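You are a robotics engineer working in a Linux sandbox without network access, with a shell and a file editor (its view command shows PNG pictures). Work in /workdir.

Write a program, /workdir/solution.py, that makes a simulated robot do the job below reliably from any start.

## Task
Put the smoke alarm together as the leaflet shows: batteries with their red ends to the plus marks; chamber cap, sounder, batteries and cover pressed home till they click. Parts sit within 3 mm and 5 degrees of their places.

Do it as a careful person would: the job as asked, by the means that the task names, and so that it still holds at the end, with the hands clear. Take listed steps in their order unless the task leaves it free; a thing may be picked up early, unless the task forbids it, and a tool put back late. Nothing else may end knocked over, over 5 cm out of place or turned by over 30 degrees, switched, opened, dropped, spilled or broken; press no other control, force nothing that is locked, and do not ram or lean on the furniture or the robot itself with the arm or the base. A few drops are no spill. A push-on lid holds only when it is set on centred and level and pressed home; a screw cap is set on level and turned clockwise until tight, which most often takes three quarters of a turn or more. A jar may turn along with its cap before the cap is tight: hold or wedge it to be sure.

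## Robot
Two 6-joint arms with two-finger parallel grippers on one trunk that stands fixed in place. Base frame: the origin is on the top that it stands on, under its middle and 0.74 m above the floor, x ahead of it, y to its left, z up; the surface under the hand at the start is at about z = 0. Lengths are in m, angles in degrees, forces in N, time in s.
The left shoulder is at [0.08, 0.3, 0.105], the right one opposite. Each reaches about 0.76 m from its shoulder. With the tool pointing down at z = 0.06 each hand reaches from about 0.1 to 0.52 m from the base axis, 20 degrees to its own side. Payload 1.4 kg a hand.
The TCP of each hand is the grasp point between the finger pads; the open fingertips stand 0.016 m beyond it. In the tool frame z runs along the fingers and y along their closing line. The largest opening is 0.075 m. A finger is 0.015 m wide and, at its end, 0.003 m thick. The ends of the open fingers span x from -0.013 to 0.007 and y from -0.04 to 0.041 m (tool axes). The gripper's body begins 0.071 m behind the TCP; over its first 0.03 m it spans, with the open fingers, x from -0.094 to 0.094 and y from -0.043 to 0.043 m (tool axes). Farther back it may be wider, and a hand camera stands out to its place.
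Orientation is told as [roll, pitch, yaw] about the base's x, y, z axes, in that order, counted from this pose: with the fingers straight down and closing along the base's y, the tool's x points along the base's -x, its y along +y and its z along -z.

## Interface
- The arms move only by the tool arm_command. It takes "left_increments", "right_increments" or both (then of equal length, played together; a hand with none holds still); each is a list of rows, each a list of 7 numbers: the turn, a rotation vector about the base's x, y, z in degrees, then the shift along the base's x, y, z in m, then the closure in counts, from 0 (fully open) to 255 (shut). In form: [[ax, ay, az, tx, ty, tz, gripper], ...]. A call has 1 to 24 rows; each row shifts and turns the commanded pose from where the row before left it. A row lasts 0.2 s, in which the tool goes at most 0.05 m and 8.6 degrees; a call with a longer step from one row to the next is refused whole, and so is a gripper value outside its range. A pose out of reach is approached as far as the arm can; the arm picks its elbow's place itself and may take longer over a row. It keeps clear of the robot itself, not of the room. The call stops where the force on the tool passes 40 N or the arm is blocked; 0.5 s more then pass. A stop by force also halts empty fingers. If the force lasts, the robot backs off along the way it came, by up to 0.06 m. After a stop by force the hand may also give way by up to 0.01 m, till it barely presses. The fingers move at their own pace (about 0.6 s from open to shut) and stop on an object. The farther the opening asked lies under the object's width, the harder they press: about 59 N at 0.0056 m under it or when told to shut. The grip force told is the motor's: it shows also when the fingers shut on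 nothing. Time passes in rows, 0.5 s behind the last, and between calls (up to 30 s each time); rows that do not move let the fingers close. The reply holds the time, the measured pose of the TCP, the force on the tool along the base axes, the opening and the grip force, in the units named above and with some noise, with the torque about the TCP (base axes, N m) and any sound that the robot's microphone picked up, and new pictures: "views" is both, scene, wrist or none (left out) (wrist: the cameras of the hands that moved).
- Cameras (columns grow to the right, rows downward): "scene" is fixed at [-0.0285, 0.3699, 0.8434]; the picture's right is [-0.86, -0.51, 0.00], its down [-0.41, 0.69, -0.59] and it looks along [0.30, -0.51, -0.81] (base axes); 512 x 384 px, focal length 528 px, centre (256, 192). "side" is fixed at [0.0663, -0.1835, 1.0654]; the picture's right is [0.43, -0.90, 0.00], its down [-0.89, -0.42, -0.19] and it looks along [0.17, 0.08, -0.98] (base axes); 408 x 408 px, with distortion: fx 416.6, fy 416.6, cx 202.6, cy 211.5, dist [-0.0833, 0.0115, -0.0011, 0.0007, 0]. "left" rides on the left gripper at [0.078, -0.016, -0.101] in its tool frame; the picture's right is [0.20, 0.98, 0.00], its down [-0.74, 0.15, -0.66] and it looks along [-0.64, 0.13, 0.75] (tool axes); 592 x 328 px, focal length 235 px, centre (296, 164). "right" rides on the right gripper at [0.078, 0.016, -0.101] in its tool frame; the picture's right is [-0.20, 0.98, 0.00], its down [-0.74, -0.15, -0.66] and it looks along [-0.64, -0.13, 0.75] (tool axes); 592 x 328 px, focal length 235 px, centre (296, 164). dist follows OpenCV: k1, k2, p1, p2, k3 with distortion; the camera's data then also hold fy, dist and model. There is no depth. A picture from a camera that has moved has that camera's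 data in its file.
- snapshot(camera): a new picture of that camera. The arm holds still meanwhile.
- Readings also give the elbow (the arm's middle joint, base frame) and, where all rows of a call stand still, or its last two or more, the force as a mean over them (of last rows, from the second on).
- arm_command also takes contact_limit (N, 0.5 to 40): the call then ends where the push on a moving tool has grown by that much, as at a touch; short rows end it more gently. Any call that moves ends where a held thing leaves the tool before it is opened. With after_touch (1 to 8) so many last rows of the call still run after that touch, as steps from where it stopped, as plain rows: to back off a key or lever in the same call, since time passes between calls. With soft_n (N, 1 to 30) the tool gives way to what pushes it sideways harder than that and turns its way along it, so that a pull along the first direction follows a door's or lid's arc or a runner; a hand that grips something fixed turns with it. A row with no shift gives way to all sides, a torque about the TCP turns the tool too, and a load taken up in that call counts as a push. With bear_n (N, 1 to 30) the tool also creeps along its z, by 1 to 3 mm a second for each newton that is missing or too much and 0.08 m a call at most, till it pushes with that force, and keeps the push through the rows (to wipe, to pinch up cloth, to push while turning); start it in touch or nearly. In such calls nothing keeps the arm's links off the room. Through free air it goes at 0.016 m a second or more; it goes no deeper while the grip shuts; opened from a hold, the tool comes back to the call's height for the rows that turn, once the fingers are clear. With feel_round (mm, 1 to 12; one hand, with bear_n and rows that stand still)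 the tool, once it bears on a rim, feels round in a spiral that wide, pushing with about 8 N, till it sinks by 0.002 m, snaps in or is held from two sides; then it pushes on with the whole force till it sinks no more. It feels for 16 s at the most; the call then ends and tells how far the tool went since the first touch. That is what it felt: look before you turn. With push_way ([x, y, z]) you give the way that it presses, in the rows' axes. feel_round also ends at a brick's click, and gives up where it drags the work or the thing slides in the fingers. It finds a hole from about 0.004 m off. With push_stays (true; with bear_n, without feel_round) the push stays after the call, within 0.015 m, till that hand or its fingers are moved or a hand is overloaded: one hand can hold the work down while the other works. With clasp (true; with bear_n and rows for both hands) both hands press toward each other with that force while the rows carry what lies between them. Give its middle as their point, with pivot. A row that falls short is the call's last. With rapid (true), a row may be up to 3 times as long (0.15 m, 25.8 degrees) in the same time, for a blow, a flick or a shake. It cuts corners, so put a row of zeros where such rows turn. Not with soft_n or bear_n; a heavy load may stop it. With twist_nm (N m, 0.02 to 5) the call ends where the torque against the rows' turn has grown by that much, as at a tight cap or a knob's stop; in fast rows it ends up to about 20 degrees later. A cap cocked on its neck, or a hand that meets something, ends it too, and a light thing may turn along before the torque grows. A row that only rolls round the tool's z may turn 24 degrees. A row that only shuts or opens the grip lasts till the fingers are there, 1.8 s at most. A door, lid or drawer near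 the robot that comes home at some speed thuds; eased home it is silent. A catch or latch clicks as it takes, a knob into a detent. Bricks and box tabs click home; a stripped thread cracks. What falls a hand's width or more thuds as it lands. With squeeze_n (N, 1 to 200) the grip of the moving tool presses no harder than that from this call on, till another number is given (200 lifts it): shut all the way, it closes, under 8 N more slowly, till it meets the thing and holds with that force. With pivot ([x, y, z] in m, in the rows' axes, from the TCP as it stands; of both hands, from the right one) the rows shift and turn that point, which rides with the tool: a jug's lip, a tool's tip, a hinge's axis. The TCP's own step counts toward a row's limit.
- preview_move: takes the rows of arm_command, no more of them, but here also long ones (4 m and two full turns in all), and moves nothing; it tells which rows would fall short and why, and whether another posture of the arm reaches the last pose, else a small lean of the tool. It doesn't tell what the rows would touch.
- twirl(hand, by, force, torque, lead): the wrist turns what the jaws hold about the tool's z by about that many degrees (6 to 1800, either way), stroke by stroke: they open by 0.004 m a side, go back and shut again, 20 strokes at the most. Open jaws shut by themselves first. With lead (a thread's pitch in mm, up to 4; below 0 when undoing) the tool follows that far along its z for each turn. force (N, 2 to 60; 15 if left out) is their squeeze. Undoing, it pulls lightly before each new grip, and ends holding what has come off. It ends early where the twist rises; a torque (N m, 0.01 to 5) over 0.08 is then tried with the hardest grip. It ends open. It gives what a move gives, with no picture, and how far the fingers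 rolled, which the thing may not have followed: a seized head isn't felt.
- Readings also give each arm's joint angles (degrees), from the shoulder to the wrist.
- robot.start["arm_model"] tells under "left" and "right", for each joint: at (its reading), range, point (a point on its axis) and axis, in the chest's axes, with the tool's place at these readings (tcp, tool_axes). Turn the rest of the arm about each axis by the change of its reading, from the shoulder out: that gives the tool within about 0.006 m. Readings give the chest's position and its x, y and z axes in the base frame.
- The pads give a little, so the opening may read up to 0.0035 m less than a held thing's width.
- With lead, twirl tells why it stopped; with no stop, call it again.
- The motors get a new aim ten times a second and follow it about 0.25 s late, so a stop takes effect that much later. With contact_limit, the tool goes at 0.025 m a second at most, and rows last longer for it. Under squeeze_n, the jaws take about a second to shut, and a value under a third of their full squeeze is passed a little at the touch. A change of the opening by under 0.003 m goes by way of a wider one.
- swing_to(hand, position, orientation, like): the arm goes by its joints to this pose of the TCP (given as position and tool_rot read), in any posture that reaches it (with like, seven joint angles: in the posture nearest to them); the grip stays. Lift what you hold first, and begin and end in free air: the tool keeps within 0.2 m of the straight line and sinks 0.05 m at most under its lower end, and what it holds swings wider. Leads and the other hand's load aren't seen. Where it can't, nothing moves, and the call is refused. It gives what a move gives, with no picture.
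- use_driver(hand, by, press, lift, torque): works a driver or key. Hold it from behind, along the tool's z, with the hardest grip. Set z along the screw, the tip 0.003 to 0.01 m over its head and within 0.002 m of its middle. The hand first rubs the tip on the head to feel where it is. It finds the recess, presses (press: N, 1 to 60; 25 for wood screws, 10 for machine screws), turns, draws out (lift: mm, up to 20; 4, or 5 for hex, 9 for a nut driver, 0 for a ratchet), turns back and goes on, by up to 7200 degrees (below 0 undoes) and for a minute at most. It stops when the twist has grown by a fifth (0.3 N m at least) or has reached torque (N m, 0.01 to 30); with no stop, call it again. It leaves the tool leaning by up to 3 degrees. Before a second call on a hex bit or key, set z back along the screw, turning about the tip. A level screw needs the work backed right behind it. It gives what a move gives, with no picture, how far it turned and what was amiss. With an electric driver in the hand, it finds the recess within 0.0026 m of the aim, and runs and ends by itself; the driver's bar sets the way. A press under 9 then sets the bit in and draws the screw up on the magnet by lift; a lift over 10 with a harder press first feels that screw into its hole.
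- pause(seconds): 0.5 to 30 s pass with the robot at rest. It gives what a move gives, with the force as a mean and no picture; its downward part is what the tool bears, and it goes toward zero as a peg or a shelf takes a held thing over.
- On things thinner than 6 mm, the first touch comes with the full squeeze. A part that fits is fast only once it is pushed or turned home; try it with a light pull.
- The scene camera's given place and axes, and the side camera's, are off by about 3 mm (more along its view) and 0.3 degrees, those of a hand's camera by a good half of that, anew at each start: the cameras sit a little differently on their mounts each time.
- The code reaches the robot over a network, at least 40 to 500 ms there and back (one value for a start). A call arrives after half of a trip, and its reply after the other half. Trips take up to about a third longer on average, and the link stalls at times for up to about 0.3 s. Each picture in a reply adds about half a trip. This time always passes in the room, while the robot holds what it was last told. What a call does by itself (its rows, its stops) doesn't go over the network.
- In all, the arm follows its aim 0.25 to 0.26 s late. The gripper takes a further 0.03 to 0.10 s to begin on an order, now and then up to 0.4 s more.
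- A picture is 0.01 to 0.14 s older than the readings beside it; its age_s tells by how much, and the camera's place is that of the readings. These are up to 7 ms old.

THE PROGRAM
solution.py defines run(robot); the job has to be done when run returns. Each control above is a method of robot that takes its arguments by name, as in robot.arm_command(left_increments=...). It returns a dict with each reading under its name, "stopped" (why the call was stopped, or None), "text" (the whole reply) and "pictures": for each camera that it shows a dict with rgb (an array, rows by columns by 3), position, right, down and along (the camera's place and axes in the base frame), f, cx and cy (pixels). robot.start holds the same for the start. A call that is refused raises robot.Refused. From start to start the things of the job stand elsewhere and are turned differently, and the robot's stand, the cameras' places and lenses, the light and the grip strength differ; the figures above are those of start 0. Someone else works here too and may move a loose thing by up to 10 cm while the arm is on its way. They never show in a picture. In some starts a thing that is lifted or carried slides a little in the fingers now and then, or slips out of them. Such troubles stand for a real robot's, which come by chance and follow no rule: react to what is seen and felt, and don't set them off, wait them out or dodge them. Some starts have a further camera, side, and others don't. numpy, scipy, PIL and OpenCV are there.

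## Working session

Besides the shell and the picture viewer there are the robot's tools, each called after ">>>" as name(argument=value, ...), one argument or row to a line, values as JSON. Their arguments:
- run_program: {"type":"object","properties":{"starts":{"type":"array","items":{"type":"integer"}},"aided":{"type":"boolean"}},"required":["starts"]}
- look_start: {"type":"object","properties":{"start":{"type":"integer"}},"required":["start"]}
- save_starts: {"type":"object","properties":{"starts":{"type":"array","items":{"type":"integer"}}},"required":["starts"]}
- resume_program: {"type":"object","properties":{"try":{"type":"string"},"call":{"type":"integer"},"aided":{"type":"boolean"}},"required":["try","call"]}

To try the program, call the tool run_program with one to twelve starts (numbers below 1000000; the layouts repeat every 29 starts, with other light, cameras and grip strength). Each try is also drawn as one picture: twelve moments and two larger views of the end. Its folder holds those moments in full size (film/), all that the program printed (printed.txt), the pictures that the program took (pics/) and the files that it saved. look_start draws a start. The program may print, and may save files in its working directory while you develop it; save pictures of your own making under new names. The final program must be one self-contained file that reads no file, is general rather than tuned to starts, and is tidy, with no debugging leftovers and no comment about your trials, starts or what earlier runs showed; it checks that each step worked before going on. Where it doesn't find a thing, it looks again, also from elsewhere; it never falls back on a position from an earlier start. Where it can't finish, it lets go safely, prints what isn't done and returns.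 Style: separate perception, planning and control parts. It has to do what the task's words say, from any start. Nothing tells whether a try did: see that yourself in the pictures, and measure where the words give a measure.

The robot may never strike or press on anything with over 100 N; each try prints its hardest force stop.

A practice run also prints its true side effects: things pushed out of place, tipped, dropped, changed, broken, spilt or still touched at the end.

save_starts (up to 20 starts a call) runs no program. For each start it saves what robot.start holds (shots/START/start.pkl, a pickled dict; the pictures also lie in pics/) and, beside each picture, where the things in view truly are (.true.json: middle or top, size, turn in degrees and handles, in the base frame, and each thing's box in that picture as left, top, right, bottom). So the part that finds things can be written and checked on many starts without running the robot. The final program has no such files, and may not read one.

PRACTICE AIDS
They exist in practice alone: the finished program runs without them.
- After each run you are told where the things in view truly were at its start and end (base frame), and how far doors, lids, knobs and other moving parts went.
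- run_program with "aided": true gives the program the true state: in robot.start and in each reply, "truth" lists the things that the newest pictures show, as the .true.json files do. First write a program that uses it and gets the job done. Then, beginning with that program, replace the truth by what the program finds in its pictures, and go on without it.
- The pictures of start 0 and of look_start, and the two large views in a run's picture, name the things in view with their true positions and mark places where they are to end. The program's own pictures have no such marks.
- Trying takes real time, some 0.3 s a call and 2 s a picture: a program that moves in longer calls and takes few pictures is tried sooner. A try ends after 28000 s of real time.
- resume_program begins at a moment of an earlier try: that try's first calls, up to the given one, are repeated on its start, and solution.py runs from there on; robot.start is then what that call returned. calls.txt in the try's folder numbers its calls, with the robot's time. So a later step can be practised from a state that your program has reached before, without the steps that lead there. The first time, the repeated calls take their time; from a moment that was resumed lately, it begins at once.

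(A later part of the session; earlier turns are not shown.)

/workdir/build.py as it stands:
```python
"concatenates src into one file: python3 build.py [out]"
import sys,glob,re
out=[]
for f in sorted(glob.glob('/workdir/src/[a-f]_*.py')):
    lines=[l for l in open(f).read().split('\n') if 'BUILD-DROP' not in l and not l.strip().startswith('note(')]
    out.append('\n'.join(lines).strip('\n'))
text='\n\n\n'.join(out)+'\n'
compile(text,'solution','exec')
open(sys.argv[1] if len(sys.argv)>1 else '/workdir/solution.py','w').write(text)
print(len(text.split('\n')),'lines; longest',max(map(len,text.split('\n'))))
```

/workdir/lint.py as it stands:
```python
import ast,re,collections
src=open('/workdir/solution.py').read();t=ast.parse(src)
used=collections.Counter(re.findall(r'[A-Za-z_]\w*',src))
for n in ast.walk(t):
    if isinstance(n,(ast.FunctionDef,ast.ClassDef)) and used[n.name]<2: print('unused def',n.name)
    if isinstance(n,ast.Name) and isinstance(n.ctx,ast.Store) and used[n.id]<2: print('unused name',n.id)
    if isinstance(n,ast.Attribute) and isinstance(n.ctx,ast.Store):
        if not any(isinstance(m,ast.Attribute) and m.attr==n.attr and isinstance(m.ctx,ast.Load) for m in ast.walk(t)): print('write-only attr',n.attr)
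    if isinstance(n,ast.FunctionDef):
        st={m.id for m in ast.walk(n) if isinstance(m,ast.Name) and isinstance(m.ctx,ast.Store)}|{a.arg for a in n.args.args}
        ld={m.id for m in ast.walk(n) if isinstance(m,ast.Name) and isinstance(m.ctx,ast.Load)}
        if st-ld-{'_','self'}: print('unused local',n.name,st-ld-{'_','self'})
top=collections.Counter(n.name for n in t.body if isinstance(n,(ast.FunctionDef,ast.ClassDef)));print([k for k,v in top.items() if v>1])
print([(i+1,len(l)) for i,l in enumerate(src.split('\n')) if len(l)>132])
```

```bash
cd /workdir && ls && ls runs | tail -5 && wc -l src/* && cmp solution.py tmp/built_v8.py && echo same_v8
```

```text
__pycache__
armlib.py
ba0.py
ba1.py
ba2.py
blend.py
build.py
cal0.py
cal1.py
cal2.py
cal3.py
det0.py
det1.py
det2.py
dev.txt
devrun.py
dv.py
e1.py
e2.py
e3.py
e4.py
e5.py
e6.py
ed.py
fing.py
inner.py
kin0.py
lint.py
lv.py
p0.py
p1.py
p2.py
p3.py
p4.py
p5.py
pb.py
pics
q1.py
q10.py
q2.py
q3.py
q4.py
q5.py
q6.py
q7.py
q8.py
q9.py
r1.py
r10.py
r11.py
r12.py
r12b.py
r12c.py
r13.py
r14.py
r2.py
r3.py
r4.py
r5.py
r6.py
r7.py
r8.py
r9.py
runs
s1.py
s2.py
s3.py
s4.py
shots
solution.py
src
src_ctx10
src_ctx11
src_ctx12_v5
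src_ctx12_v6
src_ctx12_v7
src_ctx13_v7
src_ctx13_v8
src_ctx7
src_ctx8
start0
summ.py
t8.py
t9.py
tmp
tools.py
u1.py
u2.py
u3.py
u4.py
u5.py
u6.py
v.py
vis0.py
w1.py
w2.py
w3.py
w4.py
w5.py
079_start513
079_start516
079_start518
079_start528
079_start529
      0 src/__pycache__
    288 src/a_geometry.py
    306 src/b_things.py
    457 src/c_perception.py
    452 src/d_planning.py
    220 src/e_control.py
    410 src/f_job.py
      4 src/notes.py
   2137 totalwc: src/__pycache__: Is a directory
```

```bash
cd /workdir && cat src/f_job.py
```

```text
from e_control import *  # BUILD-DROP
from notes import note  # BUILD-DROP


# =============================================================================
# The job
# =============================================================================

# Where a part is tried until it goes in: off its seat along and across the camera's line of sight.
PROBES = ((0, 0), (0, 0), (1.5, 0), (-1.5, 0), (0, 1.5), (0, -1.5), (3, 0), (-3, 0))
ATTEMPTS = 24


class Job:
    def __init__(self, robot):
        self.robot, self.bench = robot, Bench([Arm(robot, name) for name in SIDES])
        self.main = self.working = self.plan = None
        self.corrections = {name: np.eye(4) for name in robot.start["pictures"] if name not in SIDES}

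    # ---- getting about

    def travel(self, arm, goal, onward=()):
        """Takes an arm to the goal by the first route that the robot allows, along with the postures that are to follow."""
        barred = []
        for legs in plan_routes(self.bench, arm, goal, 14 if arm.sightings else 22, barred):
            barred.append(arm.first_barred(through(np.vstack([arm.aim, *legs, goal, *onward]))))
            if barred[-1] is None:
                return arm.follow(legs)
            if len(barred) > 30 or np.abs(through([goal, goal, *onward]) - barred[-1]).max(1).min() < 1:
                break
        raise Blocked("there is no free way for the %s arm" % arm.name)

    def open_hand(self, arm, opening):
        """Sets the empty fingers to an opening, after rising to where they have room for it."""
        way = finger_room(self.bench, arm, opening)
        if len(way) > 1 and arm.first_barred(through([arm.aim, *way])) is None:
            arm.follow([way])
        arm.grip(opening)

    def draw_in(self, arm):
        """Pulls a hand straight back toward its shoulder, through room that the arm already takes up."""
        reach = turn(Z, arm.side * arm.joints[0]) @ shift(150, 0, 150) @ tool_down(0, 0)
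        arm.follow([[arm.joints, np.r_[arm.solve(shift(*shoulder(arm.side)[:2]) @ reach)[:5], arm.joints[5]]]])
        arm.home = arm.joints

    def park(self, arm):
        """Folds an arm up where it is in the least way."""
        bearing, radius = (axis.ravel() for axis in np.meshgrid(np.arange(-45, 46, 15), (170, 200, 230)))
        tools = shift(*shoulder(arm.side)[:2]) @ turn(Z, arm.side * bearing) @ shift(radius - 44, 0, 130) @ DOWN
        joints = arm.solve(tools)
        merit = np.minimum(self.bench.clearance(arm, joints), 30) - 0.1 * np.abs(bearing + 15) - 0.02 * radius
        self.travel(arm, joints[np.argmax(np.where(joint_room(joints) > 3, merit, -999))])
        arm.home = arm.joints

    def hand_over(self, arm):
        """Makes room for an arm by parking the other, and calibrates it before its first use."""
        if self.working not in (None, arm):
            self.park(self.working)
        self.working = arm
        if not arm.calibrated:
            self.bench.take_stock(self.calibrate(arm))

    # ---- looking

    def fixed_views(self, pictures=None):
        """A view from each fixed camera: of the given pictures, or of new ones."""
        blockers = ROBOT_FEET + [solid for arm in self.bench.arms for solid in arm.solids()]
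        views = [View((pictures or self.robot.snapshot(camera=name)["pictures"])[name]) for name in self.corrections]
        return [View(view.picture, correction @ view.T, blockers) for view, correction in zip(views, self.corrections.values())]

    def wrist_view(self, arm):
        others = [solid for other in self.bench.arms if other is not arm for solid in other.solids()]
        return arm.look().behind(arm.solids()[:1] + others)

    def base_guesses(self, told):
        """Rough poses of the base: those that the fixed cameras told, then those found by turning the hand cameras about."""
        yield from (base for base in told if base is not None)
        for spin in (0, -15, -30, -75, -100, 30, 75):
            for arm in self.bench.arms:
                before = arm.joints
                arm.follow([[before, np.r_[before[:5], spin]]])
                base = glimpse_base(self.wrist_view(arm))
                arm.follow([[arm.joints, before]])
                if base is not None:
                    yield base

    def calibrate(self, arm):
        """Looks at the base from several sides to learn where the hand and its camera truly are.

        The main arm thereby also tells where the base is. Returns the views.
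        """
        bench, views, visited = self.bench, [], []
        doubt = 15 if arm is self.main else 0.01
        arm.grip(OPENING)
        while len(arm.sightings) < 4 or not views:
            target = apply(bench.base, (0, 0, FLOOR))
            options = viewpoints(bench, arm, target, (190, 230, 280, 350, 450), 15 if arm.sightings else 30)
            if len(views) > 8 or not len(options):
                raise Setback("the %s camera cannot make out the base" % arm.name)
            self.travel(arm, next_viewpoint(arm, options, target, visited))
            views.append(self.wrist_view(arm))
            visited.append(arm.joints)
            camera = sight(views[-1], bench.assembly(), bench.base, 8 if arm.sightings else 25)
            if camera is not None:
                arm.sightings.append((arm.joints, inv(camera) @ bench.base))
                bench.base = arm.calibrate_joints(bench.base, doubt)
        arm.calibrate_mount(views)
        bench.base, arm.calibrated = arm.calibrate_joints(bench.base, doubt), True
        note("calibrated", arm.name, arm.errors, bench.base[:2, 3], heading(bench.base[:3, X]))
        return [view.seen_from(arm.tool_at(joints) @ arm.mount) for view, joints in zip(views, visited)]

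    def seek(self, item):
        """Looks for an item with all cameras, from ever new places, until it shows."""
        bench, spots = self.bench, table_spots(self.bench)
        weights = np.ones(len(spots))
        for T in item.trace + item.misses[-1:]:
            weights += 30 * np.exp(-(norm(spots[:, :2] - T[:2, 3], axis=1) / 130) ** 2)
        arms = sorted(bench.arms, key=lambda arm: arm is not self.working)
        bench.take_stock(self.fixed_views())
        for arm in [arms[0]] * 4 + [arms[1]] * 3:
            if item.T is None:
                self.hand_over(arm)
            if item.T is None:
                self.open_hand(arm, OPENING)
                posture = lookout(bench, arm, spots, weights)
                with suppress(Blocked):
                    self.travel(arm, posture)
                bench.take_stock([self.wrist_view(arm)] + self.fixed_views())
                weights = weights * np.where(in_sight(bench, arm, posture, spots), 0.05, 1)
                note("stock", "seek")
        if item.T is None:
            raise Setback("the %s cannot be found" % item.thing.name)

    def close_look(self, item, view, doubt):
        """Corrects the pose of a loose part from a view at close range; it may lie on the rest, which is too flat to hide it."""
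        T, share = locate(view.behind(self.bench.solids(item, self.bench.rest)), item.thing, item.T, doubt)
        note("look", item, view, T, share)
        if share < 0.45:
            item.lose(item.T)
            self.bench.take_stock([view])
            raise Surprise("the %s is not where it was" % item.thing.name)
        before, item.T, item.doubt = item.T, T, 3
        if norm(gap(before, T)[3:]) > 90:
            raise Surprise("the %s lies the other way round" % item.thing.name)

    def check_hold(self, arm, view):
        """Measures how the part sits in the fingers."""
        T, share = locate_held(View(view.picture, arm.mount, hand_solids(arm.opening)), arm.item.thing, arm.held)
        note("hold", arm, view, T, share)
        if share > 0.65:
            arm.hold(arm.item, T)

    def take_bearings(self, arm):
        """Ties the arm's model to the base as the camera sees it, and checks on what the hand holds."""
        view = arm.look()
        if arm.item:
            self.check_hold(arm, view)
            view = view.behind(placed(arm.item.thing.solids, arm.tool @ arm.held))
        camera = sight(view, self.bench.assembly(), self.bench.base, 3)
        note("bearings", arm, view, camera)
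        if camera is None:
            return view
        arm.anchor(camera)
        return view.seen_from(camera)

    # ---- handling parts

    def pick(self, plan):
        arm, item, part, grip = plan.arm, plan.item, plan.item.thing, plan.grip
        item.T = plan.start
        self.open_hand(arm, plan.opening)
        descent = leaning(arm, shift(z=np.linspace(CRUISE + 4 - grip.tips[Z], -1, 5)) @ item.T @ grip.T)
        self.travel(arm, descent[0], descent[1:])
        view = self.wrist_view(arm)
        item.doubt += 5
        self.bench.take_stock([view])
        note("stock", "hover")
        if distance(item.T, plan.start) > 30 or norm(gap(item.T, plan.start)[3:]) > 30:
            raise Surprise("the %s lies otherwise than thought" % part.name)
        self.close_look(item, view, 10)
        if not still_possible(self.bench, plan):
            raise Surprise("there is no room for the hand at the %s" % part.name)
        arm.settle(arm.tool_at(leaning(arm, shift(z=part.height + 6 - grip.tips[Z]) @ item.T @ grip.T)), 3, 3)
        self.close_look(item, arm.look(), 3)
        arm.step(shift(z=2) @ item.T @ grip.T)
        self.close_look(item, arm.look(), 1.5)
        arm.settle(item.T @ grip.T, 0.7)
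        arm.grip(0)
        if abs(arm.opening + 1.6 - grip.width) > 2.5:
            raise Setback("the hand missed the %s" % part.name)
        plan.start, item.T = item.T @ grip.swing, None
        held = inv(arm.tool) @ plan.start
        arm.hold(item, shift(y=-apply(held, grip.tips)[Y]) @ held)
        arm.step(arm.tool_at(leaning(arm, shift(*drifts(self.bench, arm)[0] + (0, 0, 18)) @ arm.tool)))
        self.check_hold(arm, arm.look())
        if plan.final and apply(inv(arm.held), (3, 0, FINGERTIP))[Z] < -2:
            raise Surprise("the %s sits too deep in the fingers" % part.name)

    def release(self, plan):
        arm, item = plan.arm, plan.item
        item.T, item.trust, item.doubt = arm.tool @ arm.held, 0.9, 6
        arm.hold(None, None)
        arm.grip(min(plan.grip.width + 7, OPENING))
        arm.step(arm.tool_at(leaning(arm, shift(z=item.thing.height + 12 - plan.grip.tips[Z]) @ arm.tool)))

    def height(self, arm, goal):
        return (inv(goal) @ arm.tool @ arm.held)[Z, 3]

    def lower(self, arm, goal, last):
        """Lowers the held part over a goal until it rests on something or is down to the last height."""
        stalls = 0
        while stalls < 2 and self.height(arm, goal) > last:
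            before = self.height(arm, goal)
            arm.step(shift(z=before - 2.5) @ goal @ inv(arm.held), force=2 * stalls)
            stalls = stalls + 1 if before - self.height(arm, goal) < 0.7 else 0
            note("lower", arm, goal)

    def press(self, arm, seat):
        """Presses ever harder until the part has clicked and has then been bedded down, or until it gives way."""
        for force in range(6, 27, 4):
            clicked = arm.clicks
            arm.step(shift(z=self.height(arm, seat) - 1) @ seat @ inv(arm.held), force=force)
            note("press %d" % force, arm, seat)
            if (clicked and force >= arm.item.thing.bedding) or self.height(arm, seat) < -5:
                break
        arm.step(arm.tool, force=1)

    def set_down(self, plan, goal):
        arm = plan.arm
        self.travel(arm, leaning(arm, shift(z=14) @ goal @ inv(arm.held)))
        self.check_hold(arm, arm.look())
        self.lower(arm, goal, -12)
        self.release(plan)
        plan.item.T = upright(goal)

    def put_aside(self, plan):
        """Puts a held part down where there is room for it or, with no way there, on what is under it."""
        arm = plan.arm
        for goal in resting_places(self.bench, plan)[:4]:
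            with suppress(Blocked):
                return self.set_down(plan, goal)
        self.lower(arm, shift(z=-(arm.tool @ arm.held)[Z, 3]) @ arm.tool @ arm.held, -12)
        self.release(plan)

    def insert(self, plan):
        arm, item, part, seat = plan.arm, plan.item, plan.item.thing, plan.goal
        hovers = leaning(arm, shift(z=np.arange(part.lead_in + 12, 95, 4)) @ seat @ inv(arm.held))
        self.travel(arm, hovers[np.argmax(self.bench.clearance(arm, hovers) > 7)])
        self.take_bearings(arm)
        if not still_fits(self.bench, plan):
            raise Surprise("the %s has swung in the fingers" % part.name)
        arm.clicks = 0
        for aside in PROBES:
            goal = shift(*apply(turn(Z, heading(arm.tool[:3, X])), (*aside, 0))) @ seat
            arm.step(shift(z=part.lead_in + 4) @ goal @ inv(arm.held))
            self.take_bearings(arm)
            arm.settle(shift(z=part.lead_in + 2) @ goal @ inv(arm.held), 0.4, 3)
            self.lower(arm, goal, -6 if part.clicks else 2)
            self.take_bearings(arm)
            if part.clicks and (arm.clicks or self.height(arm, seat) < part.catch):
                self.press(arm, seat)
                self.take_bearings(arm)
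            note("seated", arm, seat)
            if arm.clicks if part.clicks else self.height(arm, seat) < part.catch:
                break
        else:
            raise Setback("the %s does not go in" % part.name)
        self.release(plan)
        self.confirm(arm, item, seat)

    def confirm(self, arm, item, seat):
        """Counts a part as fitted if the camera shows it in its place, or if it has clicked and does not show out of place."""
        part = item.thing
        for rise in (0, 25):
            if rise:
                arm.step(arm.tool_at(leaning(arm, shift(z=rise) @ arm.tool)))
            item.T, item.fitted = seat, True
            view = self.take_bearings(arm)
            T, share = locate_seated(view, part, seat)
            note("look", item, view, T, share)
            if share > 0.42 and distance(T, seat) < 5 and norm(gap(T, seat)[3:]) < 4:
                item.T = T if part is CIRCUIT else seat
                return
        if share > 0.42 or not part.clicks:
            item.fitted = False
            self.close_look(item, view, 8)
            raise Setback("the %s does not sit in its place" % part.name)

    def recover(self):
        """After a setback: puts down a part that is held, and opens a hand that holds nothing."""
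        plan = self.plan
        if plan is None:
            return
        arm = plan.arm
        arm.rest()
        if arm.emptied:
            plan.item.lose(arm.tool @ arm.held)
            arm.hold(None, None)
        if arm.item:
            self.put_aside(plan)
        if arm.closure == 255:
            arm.grip(plan.opening)
        self.plan = None

    # ---- the steps

    def verify_base(self, guesses, views):
        """Calibrates the arm that is nearer to the base, going on to the next guess while none has been borne out."""
        bench = self.bench
        if not (self.main and self.main.sightings):
            base = next(guesses, None)
            if base is None:
                raise Setback("the base of the alarm cannot be seen")
            bench.base, bench.leaflet = base, find_leaflet(views, base)
            for arm in bench.arms:
                arm.home = arm.joints
            self.main = self.working = min(bench.arms, key=lambda arm: norm(shoulder(arm.side) - base[:3, 3]))
        return self.calibrate(self.main)

    def prepare(self):
        """Draws the arms in, finds the base and the other things, and calibrates one arm."""
        bench, earlier = self.bench, self.fixed_views(self.robot.start["pictures"])
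        for arm in bench.arms:
            self.draw_in(arm)
        views = self.fixed_views()
        told = [find_base(pair) for pair in zip(earlier, views)]
        guesses = self.base_guesses(told)
        close_views = self.persist(lambda: self.verify_base(guesses, views), 6, "the base could not be made out")
        for name, base in zip(self.corrections, told):
            if base is not None and distance(base, bench.base) < 30:
                self.corrections[name] = shift(*(bench.base - base)[:3, 3])
        bench.take_stock([View(view.picture, correction @ view.T, view.blockers)
                          for view, correction in zip(views, self.corrections.values())] + close_views)
        note("stock", "first")

    def advance(self, part, seat):
        """Takes a part to its seat or nearer to it. Returns whether it has been fitted."""
        self.recover()
        item = min((item for item in self.bench.items if item.thing is part and not item.fitted),
                   key=lambda item: np.inf if item.T is None else distance(item.T, seat))
        if item.T is None:
            self.seek(item)
        plan = plan_next(self.bench, self.main, item, seat) or plan_nearby(self.bench, self.main, item, seat)
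        if plan is None:
            item.lose(item.T)
            raise Setback("the %s seems to be out of reach" % part.name)
        if not plan.arm.calibrated:
            self.hand_over(plan.arm)
            return False
        self.hand_over(plan.arm)
        self.plan = plan
        note("plan", plan)
        try:
            self.pick(plan)
            if plan.final:
                self.insert(plan)
            else:
                self.set_down(plan, plan.goal)
        except Setback as setback:
            if not isinstance(setback, Surprise):
                item.failures.append(plan.arm.solve((plan.goal if plan.arm.item else plan.start) @ plan.grip.T))
            raise
        self.plan = None
        return item.fitted

    def persist(self, action, attempts, complaint):
        """Repeats an action, whatever goes wrong in it, until it gives a result."""
        for _ in range(attempts):
            try:
                result = action()
                if result:
                    return result
            except Exception as trouble:
                print("Setback: %s." % trouble)
                note("Setback:", trouble, "" if isinstance(trouble, Setback) else __import__("traceback").format_exc())
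        raise Setback(complaint)

    def install(self, part, host, place):
        count, seat = len(self.bench.fitted()), self.bench.seat(host, place)
        self.persist(lambda: len(self.bench.fitted()) > count or self.advance(part, seat),
                     ATTEMPTS, "the %s could not be fitted" % part.name)

    def withdraw(self):
        """Lets go of whatever is held and takes the hand clear."""
        self.recover()
        if self.working:
            self.park(self.working)
        return True

    def finish(self):
        try:
            self.persist(self.withdraw, 4, "the hand could not be taken clear")
        except Setback as setback:
            print("Stopped: %s." % setback)
            for arm in self.bench.arms:
                arm.grip(min(arm.opening + 10, OPENING))


def run(robot):
    job = Job(robot)
    try:
        job.prepare()
        for step in STEPS:
            job.install(*step)
        print("The smoke alarm is assembled.")
    except Setback as setback:
        left = [part.name for part, _, _ in STEPS[len(job.bench.fitted()):]]
        print("Stopped: %s. Not fitted: %s." % (setback, ", ".join(left)))
    finally:
        job.finish()
```

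```bash
cd /workdir && python3 build.py && python3 lint.py; cmp solution.py tmp/built_v9.py && echo same_v9; cp -r src src_ctx14_v9; wc -l solution.py; cat inner.py; cat blend.py
```

```text
2110 lines; longest 131
unused local fingers_outline {'eye'}
unused local leaflet_outline {'eye'}
unused def run
[]
[]
same_v9
2109 solution.py
"last close view of the open alarm in each try of a run -> tmp/b.png"
import glob,json,sys,numpy as np
from PIL import Image,ImageDraw
ims=[]
for d in sorted(glob.glob(f'/workdir/runs/{sys.argv[1]}_start*')):
    F=sorted((f for f in glob.glob(d+'/pics/*.png') if f.endswith(('left.png','right.png'))),key=lambda f:int(f.split('/')[-1].split('_')[0]))
    best=None
    for f in F[::-1]:
        a=np.array(Image.open(f).convert('RGB')).astype(int)[40:300,150:450]
        blue=((a[...,2]>a[...,0]+35)&(a[...,2]>a[...,1]+15)).sum()
        if blue>1200: best=f;break
    im=Image.open(best).convert('RGB').crop((96,0,496,328));ImageDraw.Draw(im).text((3,3),d[-3:]+' '+best.split('/')[-1],fill=(255,255,0));ims.append(np.array(im))
while len(ims)%4: ims.append(0*ims[0])
Image.fromarray(np.vstack([np.hstack(ims[k:k+4]) for k in range(0,len(ims),4)])).save('/workdir/tmp/b.png')
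"blend.py run start...: first frame in red, last in cyan"
import glob,sys,numpy as np
from PIL import Image,ImageDraw
ims=[]
for a in sys.argv[1:]:
    F=sorted(glob.glob(f'/workdir/runs/*_start{a}/film/*'));F=[f for f in F if f.rsplit('/',2)[0]==F[-1].rsplit('/',2)[0]]
    p,q=(np.array(Image.open(f).convert('L')) for f in (F[0],F[-1]))
    im=Image.fromarray(np.dstack([p,q,q])[:,53:587]).resize((400,300));ImageDraw.Draw(im).text((3,3),a,fill=(255,255,0));ims.append(np.array(im))
while len(ims)%4: ims.append(0*ims[0])
Image.fromarray(np.vstack([np.hstack(ims[k:k+4]) for k in range(0,len(ims),4)])).save('/workdir/tmp/a.png')
```

>>> run_program(
  starts=[532,533,534,535,536,537,538,539,540,541,542,543],
)

```text
start 532: the program ran to its end; ended at 441 s after 297 calls; force stops 0; side effects: none; picture: runs/080_start532/film.png
truly, at the start (base frame, m): circuit board middle [0.218, 0.448, 0.013], turned 26.0 degrees; insect screen middle [0.279, 0.357, 0.005], turned 91.0 degrees; red test plunger middle [0.44, 0.423, 0.022], turned 62.0 degrees; chamber cap middle [0.416, 0.351, 0.006], turned -22.0 degrees; sounder middle [0.435, 0.262, 0.008], turned 80.0 degrees; blue battery middle [0.176, 0.334, 0.007], turned 135.0 degrees; blue battery middle [0.136, 0.03, 0.007], turned -4.0 degrees; alarm cover middle [0.318, -0.146, 0.027], turned 178.0 degrees; leaflet middle [0.577, 0.119, 0.133], turned -93.0 degrees; battery rest middle [0.265, 0.025, 0.006], turned -90.0 degrees; white pizza box lid flap middle [0.21, -0.682, 0.002], turned to 0.0 degrees (shut 90.0, open 0.0)
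truly, at the end (base frame, m): circuit board middle [0.32, 0.209, 0.043], turned -90.0 degrees; insect screen middle [0.32, 0.176, 0.042], turned -1.0 degrees; red test plunger middle [0.32, 0.21, 0.058], turned -44.0 degrees; chamber cap middle [0.32, 0.177, 0.053], turned -68.0 degrees; sounder middle [0.321, 0.241, 0.04], turned 66.0 degrees; blue battery middle [0.364, 0.21, 0.037], turned -90.0 degrees; alarm cover middle [0.32, 0.21, 0.049], turned -152.0 degrees; battery rest middle [0.265, 0.025, 0.006], turned -90.0 degrees; white pizza box lid flap middle [0.21, -0.682, 0.002], turned to 0.0 degrees (shut 90.0, open 0.0); leaflet middle [0.577, 0.119, 0.133], turned -93.0 degrees
truly, parts that move: white pizza box lid flap turns from 90 (shut) to 0 (open) degrees: 0 at the start, 0 to 0 on the way, 0 at the end
Setback: the sounder lies otherwise than thought.
The smoke alarm is assembled.

start 533: the program ran to its end; ended at 581 s after 370 calls; force stops 0; side effects: none; picture: runs/080_start533/film.png
truly, at the start (base frame, m): circuit board middle [0.135, 0.179, 0.013], turned -10.0 degrees; insect screen middle [0.187, -0.104, 0.005], turned -2.0 degrees; red test plunger middle [0.451, -0.224, 0.022], turned 34.0 degrees; chamber cap middle [0.353, 0.011, 0.006], turned -23.0 degrees; sounder middle [0.366, 0.179, 0.008], turned 72.0 degrees; blue battery middle [0.192, -0.173, 0.007], turned 91.0 degrees; blue battery middle [0.355, -0.452, 0.007], turned -104.0 degrees; alarm cover middle [0.392, -0.624, 0.027], turned 14.0 degrees; battery rest middle [0.265, -0.425, 0.006], turned -90.0 degrees; leaflet middle [0.608, -0.164, 0.133], turned -86.0 degrees
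truly, at the end (base frame, m): circuit board middle [0.32, -0.241, 0.043], turned -90.0 degrees; insect screen middle [0.32, -0.274, 0.042], turned -90.0 degrees; red test plunger middle [0.319, -0.241, 0.058], turned 79.0 degrees; chamber cap middle [0.32, -0.273, 0.053], turned -24.0 degrees; sounder middle [0.319, -0.209, 0.04], turned 12.0 degrees; blue battery middle [0.364, -0.24, 0.037], turned -90.0 degrees; blue battery middle [0.276, -0.24, 0.037], turned -90.0 degrees; alarm cover middle [0.32, -0.24, 0.049], turned -137.0 degrees; battery rest middle [0.265, -0.425, 0.006], turned -90.0 degrees
Setback: the circuit board lies otherwise than thought.
The smoke alarm is assembled.

start 534: the program ran to its end; ended at 451 s after 315 calls; force stops 0; side effects: none; picture: runs/080_start534/film.png
truly, at the start (base frame, m): circuit board middle [0.189, 0.034, 0.013], turned -156.0 degrees; insect screen middle [0.046, -0.175, 0.005], turned -90.0 degrees; red test plunger middle [0.101, -0.063, 0.022], turned 109.0 degrees; chamber cap middle [0.329, 0.036, 0.006], turned -162.0 degrees; sounder middle [0.082, 0.09, 0.008], turned 163.0 degrees; blue battery middle [0.242, -0.445, 0.007], turned 151.0 degrees; blue battery middle [0.304, -0.337, 0.007], turned -52.0 degrees; alarm cover middle [0.296, -0.591, 0.027], turned 160.0 degrees; leaflet middle [0.519, -0.107, 0.133], turned -88.0 degrees; battery rest middle [0.165, -0.375, 0.006], turned -90.0 degrees
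truly, at the end (base frame, m): circuit board middle [0.22, -0.191, 0.043], turned -90.0 degrees; insect screen middle [0.22, -0.223, 0.042], turned -105.0 degrees; red test plunger middle [0.219, -0.191, 0.058], turned 110.0 degrees; sounder middle [0.22, -0.159, 0.04], turned -166.0 degrees; blue battery middle [0.176, -0.19, 0.037], turned -90.0 degrees; blue battery middle [0.264, -0.19, 0.037], turned -90.0 degrees; alarm cover middle [0.22, -0.19, 0.049], turned -94.0 degrees; battery rest middle [0.165, -0.375, 0.006], turned -90.0 degrees; leaflet middle [0.519, -0.107, 0.133], turned -88.0 degrees
The smoke alarm is assembled.

start 535: the program ran to its end; ended at 632 s after 419 calls; force stops 0; side effects: none; picture: runs/080_start535/film.png
truly, at the start (base frame, m): circuit board middle [0.229, 0.128, 0.013], turned 81.0 degrees; insect screen middle [0.411, -0.258, 0.005], turned 33.0 degrees; red test plunger middle [0.166, 0.007, 0.022], turned 20.0 degrees; chamber cap middle [0.185, 0.286, 0.006], turned 107.0 degrees; sounder middle [0.306, 0.047, 0.008], turned 103.0 degrees; blue battery middle [0.293, -0.387, 0.007], turned -78.0 degrees; blue battery middle [0.076, -0.126, 0.007], turned 3.0 degrees; alarm cover middle [0.122, -0.503, 0.027], turned 50.0 degrees; battery rest middle [0.215, -0.325, 0.006], turned -90.0 degrees; leaflet middle [0.562, -0.055, 0.133], turned -89.0 degrees
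truly, at the end (base frame, m): circuit board middle [0.27, -0.141, 0.043], turned -90.0 degrees; insect screen middle [0.271, -0.172, 0.042], turned 119.0 degrees; red test plunger middle [0.27, -0.141, 0.058], turned 20.0 degrees; chamber cap middle [0.27, -0.173, 0.053], turned -43.0 degrees; sounder middle [0.27, -0.109, 0.04], turned 88.0 degrees; blue battery middle [0.226, -0.14, 0.037], turned -90.0 degrees; blue battery middle [0.314, -0.14, 0.037], turned -90.0 degrees; alarm cover middle [0.27, -0.14, 0.049], turned -175.0 degrees; battery rest middle [0.215, -0.325, 0.006], turned -90.0 degrees
Setback: the insect screen is not where it was.
The smoke alarm is assembled.

start 536: the program ran to its end; ended at 499 s after 323 calls; force stops 0; side effects: none; picture: runs/080_start536/film.png
truly, at the start (base frame, m): circuit board middle [0.298, -0.008, 0.013], turned -21.0 degrees; insect screen middle [0.125, -0.17, 0.005], turned 54.0 degrees; red test plunger middle [0.184, 0.115, 0.022], turned -47.0 degrees; chamber cap middle [0.408, -0.063, 0.006], turned -72.0 degrees; sounder middle [0.307, -0.084, 0.008], turned -126.0 degrees; blue battery middle [0.144, -0.269, 0.007], turned -21.0 degrees; blue battery middle [0.452, -0.335, 0.007], turned -131.0 degrees; alarm cover middle [0.414, -0.497, 0.027], turned -86.0 degrees; battery rest middle [0.265, -0.425, 0.006], turned -90.0 degrees; leaflet middle [0.622, -0.217, 0.133], turned -93.0 degrees
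truly, at the end (base frame, m): circuit board middle [0.32, -0.241, 0.043], turned -90.0 degrees; red test plunger middle [0.32, -0.241, 0.058], turned 59.0 degrees; blue battery middle [0.276, -0.24, 0.039], turned -90.0 degrees; blue battery middle [0.364, -0.24, 0.037], turned -90.0 degrees; alarm cover middle [0.32, -0.24, 0.049], turned 50.0 degrees; battery rest middle [0.265, -0.425, 0.006], turned -90.0 degrees
The smoke alarm is assembled.

start 537: the program ran to its end; ended at 663 s after 393 calls; force stops 0; side effects: none; picture: runs/080_start537/film.png
truly, at the start (base frame, m): circuit board middle [0.365, 0.168, 0.013], turned 13.0 degrees; insect screen middle [0.186, -0.04, 0.005], turned 63.0 degrees; red test plunger middle [0.161, 0.198, 0.022], turned -174.0 degrees; chamber cap middle [0.173, 0.025, 0.006], turned 165.0 degrees; sounder middle [0.438, 0.264, 0.008], turned 59.0 degrees; blue battery middle [0.127, -0.108, 0.007], turned 122.0 degrees; blue battery middle [0.36, -0.296, 0.007], turned 170.0 degrees; alarm cover middle [0.392, -0.472, 0.027], turned 28.0 degrees; battery rest middle [0.265, -0.275, 0.006], turned -90.0 degrees; leaflet middle [0.591, -0.068, 0.133], turned -95.0 degrees
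truly, at the end (base frame, m): circuit board middle [0.32, -0.091, 0.043], turned -90.0 degrees; insect screen middle [0.32, -0.123, 0.042], turned 77.0 degrees; red test plunger middle [0.32, -0.091, 0.058], turned 123.0 degrees; chamber cap middle [0.32, -0.123, 0.053], turned 118.0 degrees; sounder middle [0.32, -0.059, 0.04], turned -48.0 degrees; blue battery middle [0.276, -0.09, 0.037], turned -90.0 degrees; blue battery middle [0.364, -0.09, 0.037], turned -90.0 degrees; alarm cover middle [0.32, -0.09, 0.049], turned 117.0 degrees; battery rest middle [0.265, -0.275, 0.006], turned -90.0 degrees
The smoke alarm is assembled.

start 538: the program ran to its end; ended at 587 s after 387 calls; force stops 0; side effects: none; picture: runs/080_start538/film.png
truly, at the start (base frame, m): circuit board middle [0.568, 0.076, 0.013], turned 92.0 degrees; insect screen middle [0.18, -0.169, 0.005], turned -58.0 degrees; red test plunger middle [0.264, -0.044, 0.022], turned 19.0 degrees; chamber cap middle [0.333, 0.042, 0.006], turned 63.0 degrees; sounder middle [0.338, 0.185, 0.008], turned -124.0 degrees; blue battery middle [0.193, -0.328, 0.007], turned 91.0 degrees; blue battery middle [0.391, -0.441, 0.007], turned -73.0 degrees; alarm cover middle [0.348, -0.592, 0.027], turned -20.0 degrees; leaflet middle [0.579, -0.287, 0.133], turned -87.0 degrees; battery rest middle [0.265, -0.375, 0.006], turned -90.0 degrees
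truly, at the end (base frame, m): circuit board middle [0.321, -0.19, 0.043], turned -90.0 degrees; insect screen middle [0.32, -0.222, 0.042], turned -44.0 degrees; red test plunger middle [0.321, -0.19, 0.058], turned 49.0 degrees; chamber cap middle [0.32, -0.222, 0.053], turned 33.0 degrees; sounder middle [0.321, -0.158, 0.04], turned 134.0 degrees; blue battery middle [0.364, -0.19, 0.037], turned -91.0 degrees; blue battery middle [0.276, -0.19, 0.037], turned -91.0 degrees; alarm cover middle [0.32, -0.19, 0.049], turned 85.0 degrees; battery rest middle [0.265, -0.375, 0.006], turned -90.0 degrees; leaflet middle [0.579, -0.287, 0.133], turned -87.0 degrees
Setback: the circuit board is not where it was.
The smoke alarm is assembled.

start 539: the program ran to its end; ended at 668 s after 401 calls; force stops 0; side effects: none; picture: runs/080_start539/film.png
truly, at the start (base frame, m): circuit board middle [0.239, 0.163, 0.013], turned 124.0 degrees; insect screen middle [0.444, -0.072, 0.005], turned 49.0 degrees; red test plunger middle [0.392, -0.004, 0.022], turned -136.0 degrees; chamber cap middle [0.379, 0.238, 0.006], turned -56.0 degrees; sounder middle [0.308, -0.013, 0.008], turned -71.0 degrees; blue battery middle [0.133, -0.308, 0.007], turned 94.0 degrees; blue battery middle [0.162, -0.134, 0.007], turned 124.0 degrees; alarm cover middle [0.531, -0.474, 0.027], turned -123.0 degrees; battery rest middle [0.265, -0.375, 0.006], turned -90.0 degrees; leaflet middle [0.604, -0.141, 0.133], turned -86.0 degrees
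truly, at the end (base frame, m): circuit board middle [0.32, -0.19, 0.043], turned -90.0 degrees; red test plunger middle [0.32, -0.191, 0.058], turned -106.0 degrees; chamber cap middle [0.32, -0.222, 0.053], turned 176.0 degrees; sounder middle [0.32, -0.158, 0.04], turned -85.0 degrees; blue battery middle [0.276, -0.19, 0.037], turned -91.0 degrees; blue battery middle [0.364, -0.19, 0.037], turned -90.0 degrees; alarm cover middle [0.32, -0.19, 0.049], turned -154.0 degrees; battery rest middle [0.265, -0.375, 0.006], turned -90.0 degrees
Setback: the chamber cap lies otherwise than thought.
The smoke alarm is assembled.

start 540: the program ran to its end; ended at 593 s after 407 calls; force stops 0; side effects: none; picture: runs/080_start540/film.png
truly, at the start (base frame, m): circuit board middle [0.241, 0.243, 0.013], turned 26.0 degrees; insect screen middle [0.162, -0.148, 0.005], turned 81.0 degrees; red test plunger middle [0.334, 0.175, 0.022], turned 151.0 degrees; chamber cap middle [0.4, 0.097, 0.006], turned 179.0 degrees; sounder middle [0.09, -0.008, 0.008], turned 122.0 degrees; blue battery middle [0.166, -0.035, 0.007], turned -118.0 degrees; blue battery middle [0.135, -0.229, 0.007], turned -145.0 degrees; alarm cover middle [0.271, -0.44, 0.027], turned 14.0 degrees; battery rest middle [0.265, -0.275, 0.006], turned -90.0 degrees; leaflet middle [0.624, -0.071, 0.133], turned -88.0 degrees
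truly, at the end (base frame, m): circuit board middle [0.32, -0.091, 0.043], turned -90.0 degrees; insect screen middle [0.32, -0.123, 0.042], turned 96.0 degrees; red test plunger middle [0.32, -0.091, 0.058], turned 91.0 degrees; chamber cap middle [0.32, -0.123, 0.053], turned 165.0 degrees; sounder middle [0.32, -0.059, 0.04], turned -162.0 degrees; blue battery middle [0.364, -0.09, 0.037], turned -90.0 degrees; blue battery middle [0.276, -0.09, 0.037], turned -91.0 degrees; alarm cover middle [0.32, -0.09, 0.049], turned 104.0 degrees; battery rest middle [0.265, -0.275, 0.006], turned -90.0 degrees
Setback: the battery slipped out of the fingers.
The smoke alarm is assembled.

start 541: the program ran to its end; ended at 624 s after 370 calls; force stops 0; side effects: none; picture: runs/080_start541/film.png
truly, at the start (base frame, m): circuit board middle [0.146, 0.194, 0.013], turned -146.0 degrees; insect screen middle [0.45, -0.123, 0.005], turned 99.0 degrees; red test plunger middle [0.178, -0.179, 0.022], turned 37.0 degrees; chamber cap middle [0.45, -0.004, 0.006], turned 114.0 degrees; sounder middle [0.287, 0.046, 0.008], turned -14.0 degrees; blue battery middle [0.45, -0.194, 0.007], turned -27.0 degrees; blue battery middle [0.331, -0.407, 0.007], turned -179.0 degrees; alarm cover middle [0.198, -0.528, 0.027], turned 115.0 degrees; battery rest middle [0.265, -0.325, 0.006], turned -90.0 degrees; leaflet middle [0.595, -0.207, 0.133], turned -88.0 degrees
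truly, at the end (base frame, m): circuit board middle [0.32, -0.141, 0.043], turned -90.0 degrees; insect screen middle [0.32, -0.172, 0.042], turned 25.0 degrees; red test plunger middle [0.32, -0.141, 0.058], turned 67.0 degrees; chamber cap middle [0.32, -0.173, 0.053], turned -6.0 degrees; sounder middle [0.32, -0.109, 0.04], turned -28.0 degrees; blue battery middle [0.364, -0.14, 0.037], turned -90.0 degrees; blue battery middle [0.276, -0.14, 0.037], turned -90.0 degrees; alarm cover middle [0.32, -0.14, 0.049], turned -124.0 degrees; battery rest middle [0.265, -0.325, 0.006], turned -90.0 degrees; leaflet middle [0.595, -0.207, 0.133], turned -88.0 degrees
Setback: there is no free way for the right arm.
The smoke alarm is assembled.

start 542: the program ran to its end; ended at 503 s after 341 calls; force stops 0; side effects: none; picture: runs/080_start542/film.png
truly, at the start (base frame, m): circuit board middle [0.184, 0.497, 0.013], turned -13.0 degrees; insect screen middle [0.38, 0.492, 0.005], turned 24.0 degrees; red test plunger middle [0.263, 0.356, 0.022], turned -156.0 degrees; chamber cap middle [0.176, 0.22, 0.006], turned 33.0 degrees; sounder middle [0.286, 0.545, 0.008], turned -167.0 degrees; blue battery middle [0.372, -0.036, 0.011], turned -115.0 degrees; blue battery middle [0.149, 0.024, 0.007], turned 140.0 degrees; alarm cover middle [0.224, -0.164, 0.027], turned 102.0 degrees; leaflet middle [0.551, 0.267, 0.133], turned -87.0 degrees; battery rest middle [0.371, 0.019, 0.006], turned -114.0 degrees
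truly, at the end (base frame, m): insect screen middle [0.32, 0.177, 0.042], turned -65.0 degrees; red test plunger middle [0.32, 0.209, 0.058], turned 100.0 degrees; chamber cap middle [0.32, 0.177, 0.053], turned 19.0 degrees; sounder middle [0.32, 0.241, 0.04], turned 178.0 degrees; blue battery middle [0.364, 0.21, 0.037], turned -89.0 degrees; blue battery middle [0.276, 0.21, 0.037], turned -90.0 degrees; alarm cover middle [0.32, 0.21, 0.049], turned 132.0 degrees; leaflet middle [0.551, 0.267, 0.133], turned -87.0 degrees; white pizza box lid flap middle [0.21, -0.682, 0.002], turned to 0.0 degrees (shut 90.0, open 0.0); battery rest middle [0.371, 0.019, 0.006], turned -114.0 degrees
truly, parts that move: white pizza box lid flap turns from 90 (shut) to 0 (open) degrees: 0 at the start, 0 to 0 on the way, 0 at the end
Setback: there is no room for the hand at the battery.
The smoke alarm is assembled.

start 543: the program ran to its end; ended at 609 s after 415 calls; force stops 0; side effects: none; picture: runs/080_start543/film.png
truly, at the start (base frame, m): circuit board middle [0.146, 0.169, 0.013], turned 123.0 degrees; insect screen middle [0.322, 0.193, 0.005], turned -92.0 degrees; red test plunger middle [0.443, -0.143, 0.022], turned -121.0 degrees; chamber cap middle [0.438, 0.217, 0.006], turned 59.0 degrees; sounder middle [0.328, 0.095, 0.008], turned -26.0 degrees; blue battery middle [0.106, -0.046, 0.007], turned -110.0 degrees; blue battery middle [0.209, -0.385, 0.007], turned -41.0 degrees; alarm cover middle [0.443, -0.474, 0.027], turned 36.0 degrees; battery rest middle [0.265, -0.275, 0.006], turned -90.0 degrees; leaflet middle [0.608, -0.108, 0.133], turned -85.0 degrees
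truly, at the end (base frame, m): circuit board middle [0.319, -0.091, 0.043], turned -90.0 degrees; red test plunger middle [0.319, -0.091, 0.058], turned -107.0 degrees; chamber cap middle [0.319, -0.123, 0.053], turned -31.0 degrees; blue battery middle [0.364, -0.09, 0.037], turned -90.0 degrees; blue battery middle [0.276, -0.09, 0.037], turned -91.0 degrees; alarm cover middle [0.32, -0.09, 0.049], turned -144.0 degrees; battery rest middle [0.265, -0.275, 0.006], turned -90.0 degrees
The smoke alarm is assembled.
```

```bash
cd /workdir && python3 inner.py 080 && python3 blend.py 532 533 534 535 536 537 538 539 540 541 542 543; grep -n -i "click\|snap\|thud" runs/080_start536/calls.txt | head -20; ls runs/080_start536; head -c 1500 runs/080_start536/calls.txt
```

```text
3:3 5.2 s snapshot
4:4 5.6 s snapshot
calls.txt
film
film.png
pics
printed.txt
solution.py
1 2.5 s arm_command
2 5.0 s arm_command
3 5.2 s snapshot
4 5.6 s snapshot
5 9.3 s preview_move
6 11.2 s arm_command
7 12.2 s arm_command
8 12.9 s preview_move
9 18.2 s arm_command
10 19.2 s arm_command
11 20.0 s preview_move
12 25.6 s arm_command
13 29.7 s arm_command
14 30.7 s arm_command
15 31.3 s preview_move
16 35.3 s arm_command
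17 36.2 s arm_command
18 43.3 s arm_command
19 43.6 s preview_move
20 46.5 s arm_command
21 47.5 s arm_command
22 49.9 s arm_command
23 50.9 s arm_command
24 52.6 s arm_command
25 53.6 s arm_command
26 55.5 s arm_command
27 56.7 s arm_command
28 57.8 s arm_command
29 59.0 s arm_command
30 60.6 s arm_command
31 62.6 s arm_command
32 63.5 s arm_command
33 64.0 s preview_move
34 68.2 s arm_command
35 69.1 s arm_command
36 70.8 s arm_command
37 71.7 s arm_command
38 73.3 s arm_command
39 74.5 s arm_command
40 75.6 s arm_command
41 76.8 s arm_command
42 77.7 s arm_command
43 79.6 s arm_command
44 81.7 s arm_command
45 82.7 s arm_command
46 84.6 s arm_command
47 85.0 s preview_move
48 88.5 s arm_command
49 89.5 s arm_command
50 93.2 s arm_command
51 94.2 s arm_command
52 95.9 s arm_command
53 96.9 s arm_command
54 98.2 s arm_command
55 99.3 s arm_command
56 100.9 s arm_command
57 102.9 s arm_command
58 103.8 s arm_command
59 104.3 s preview_move
60 108.7 s arm_command
61 109.7 s arm_command
62 111.1 s arm_command
63 112.0 s arm_command
64 113.4 s arm_command
65 114.6 s arm_command
66 116.3 s arm_command
67 117.5 s arm_command
68 118.7 s arm_command
69 
```

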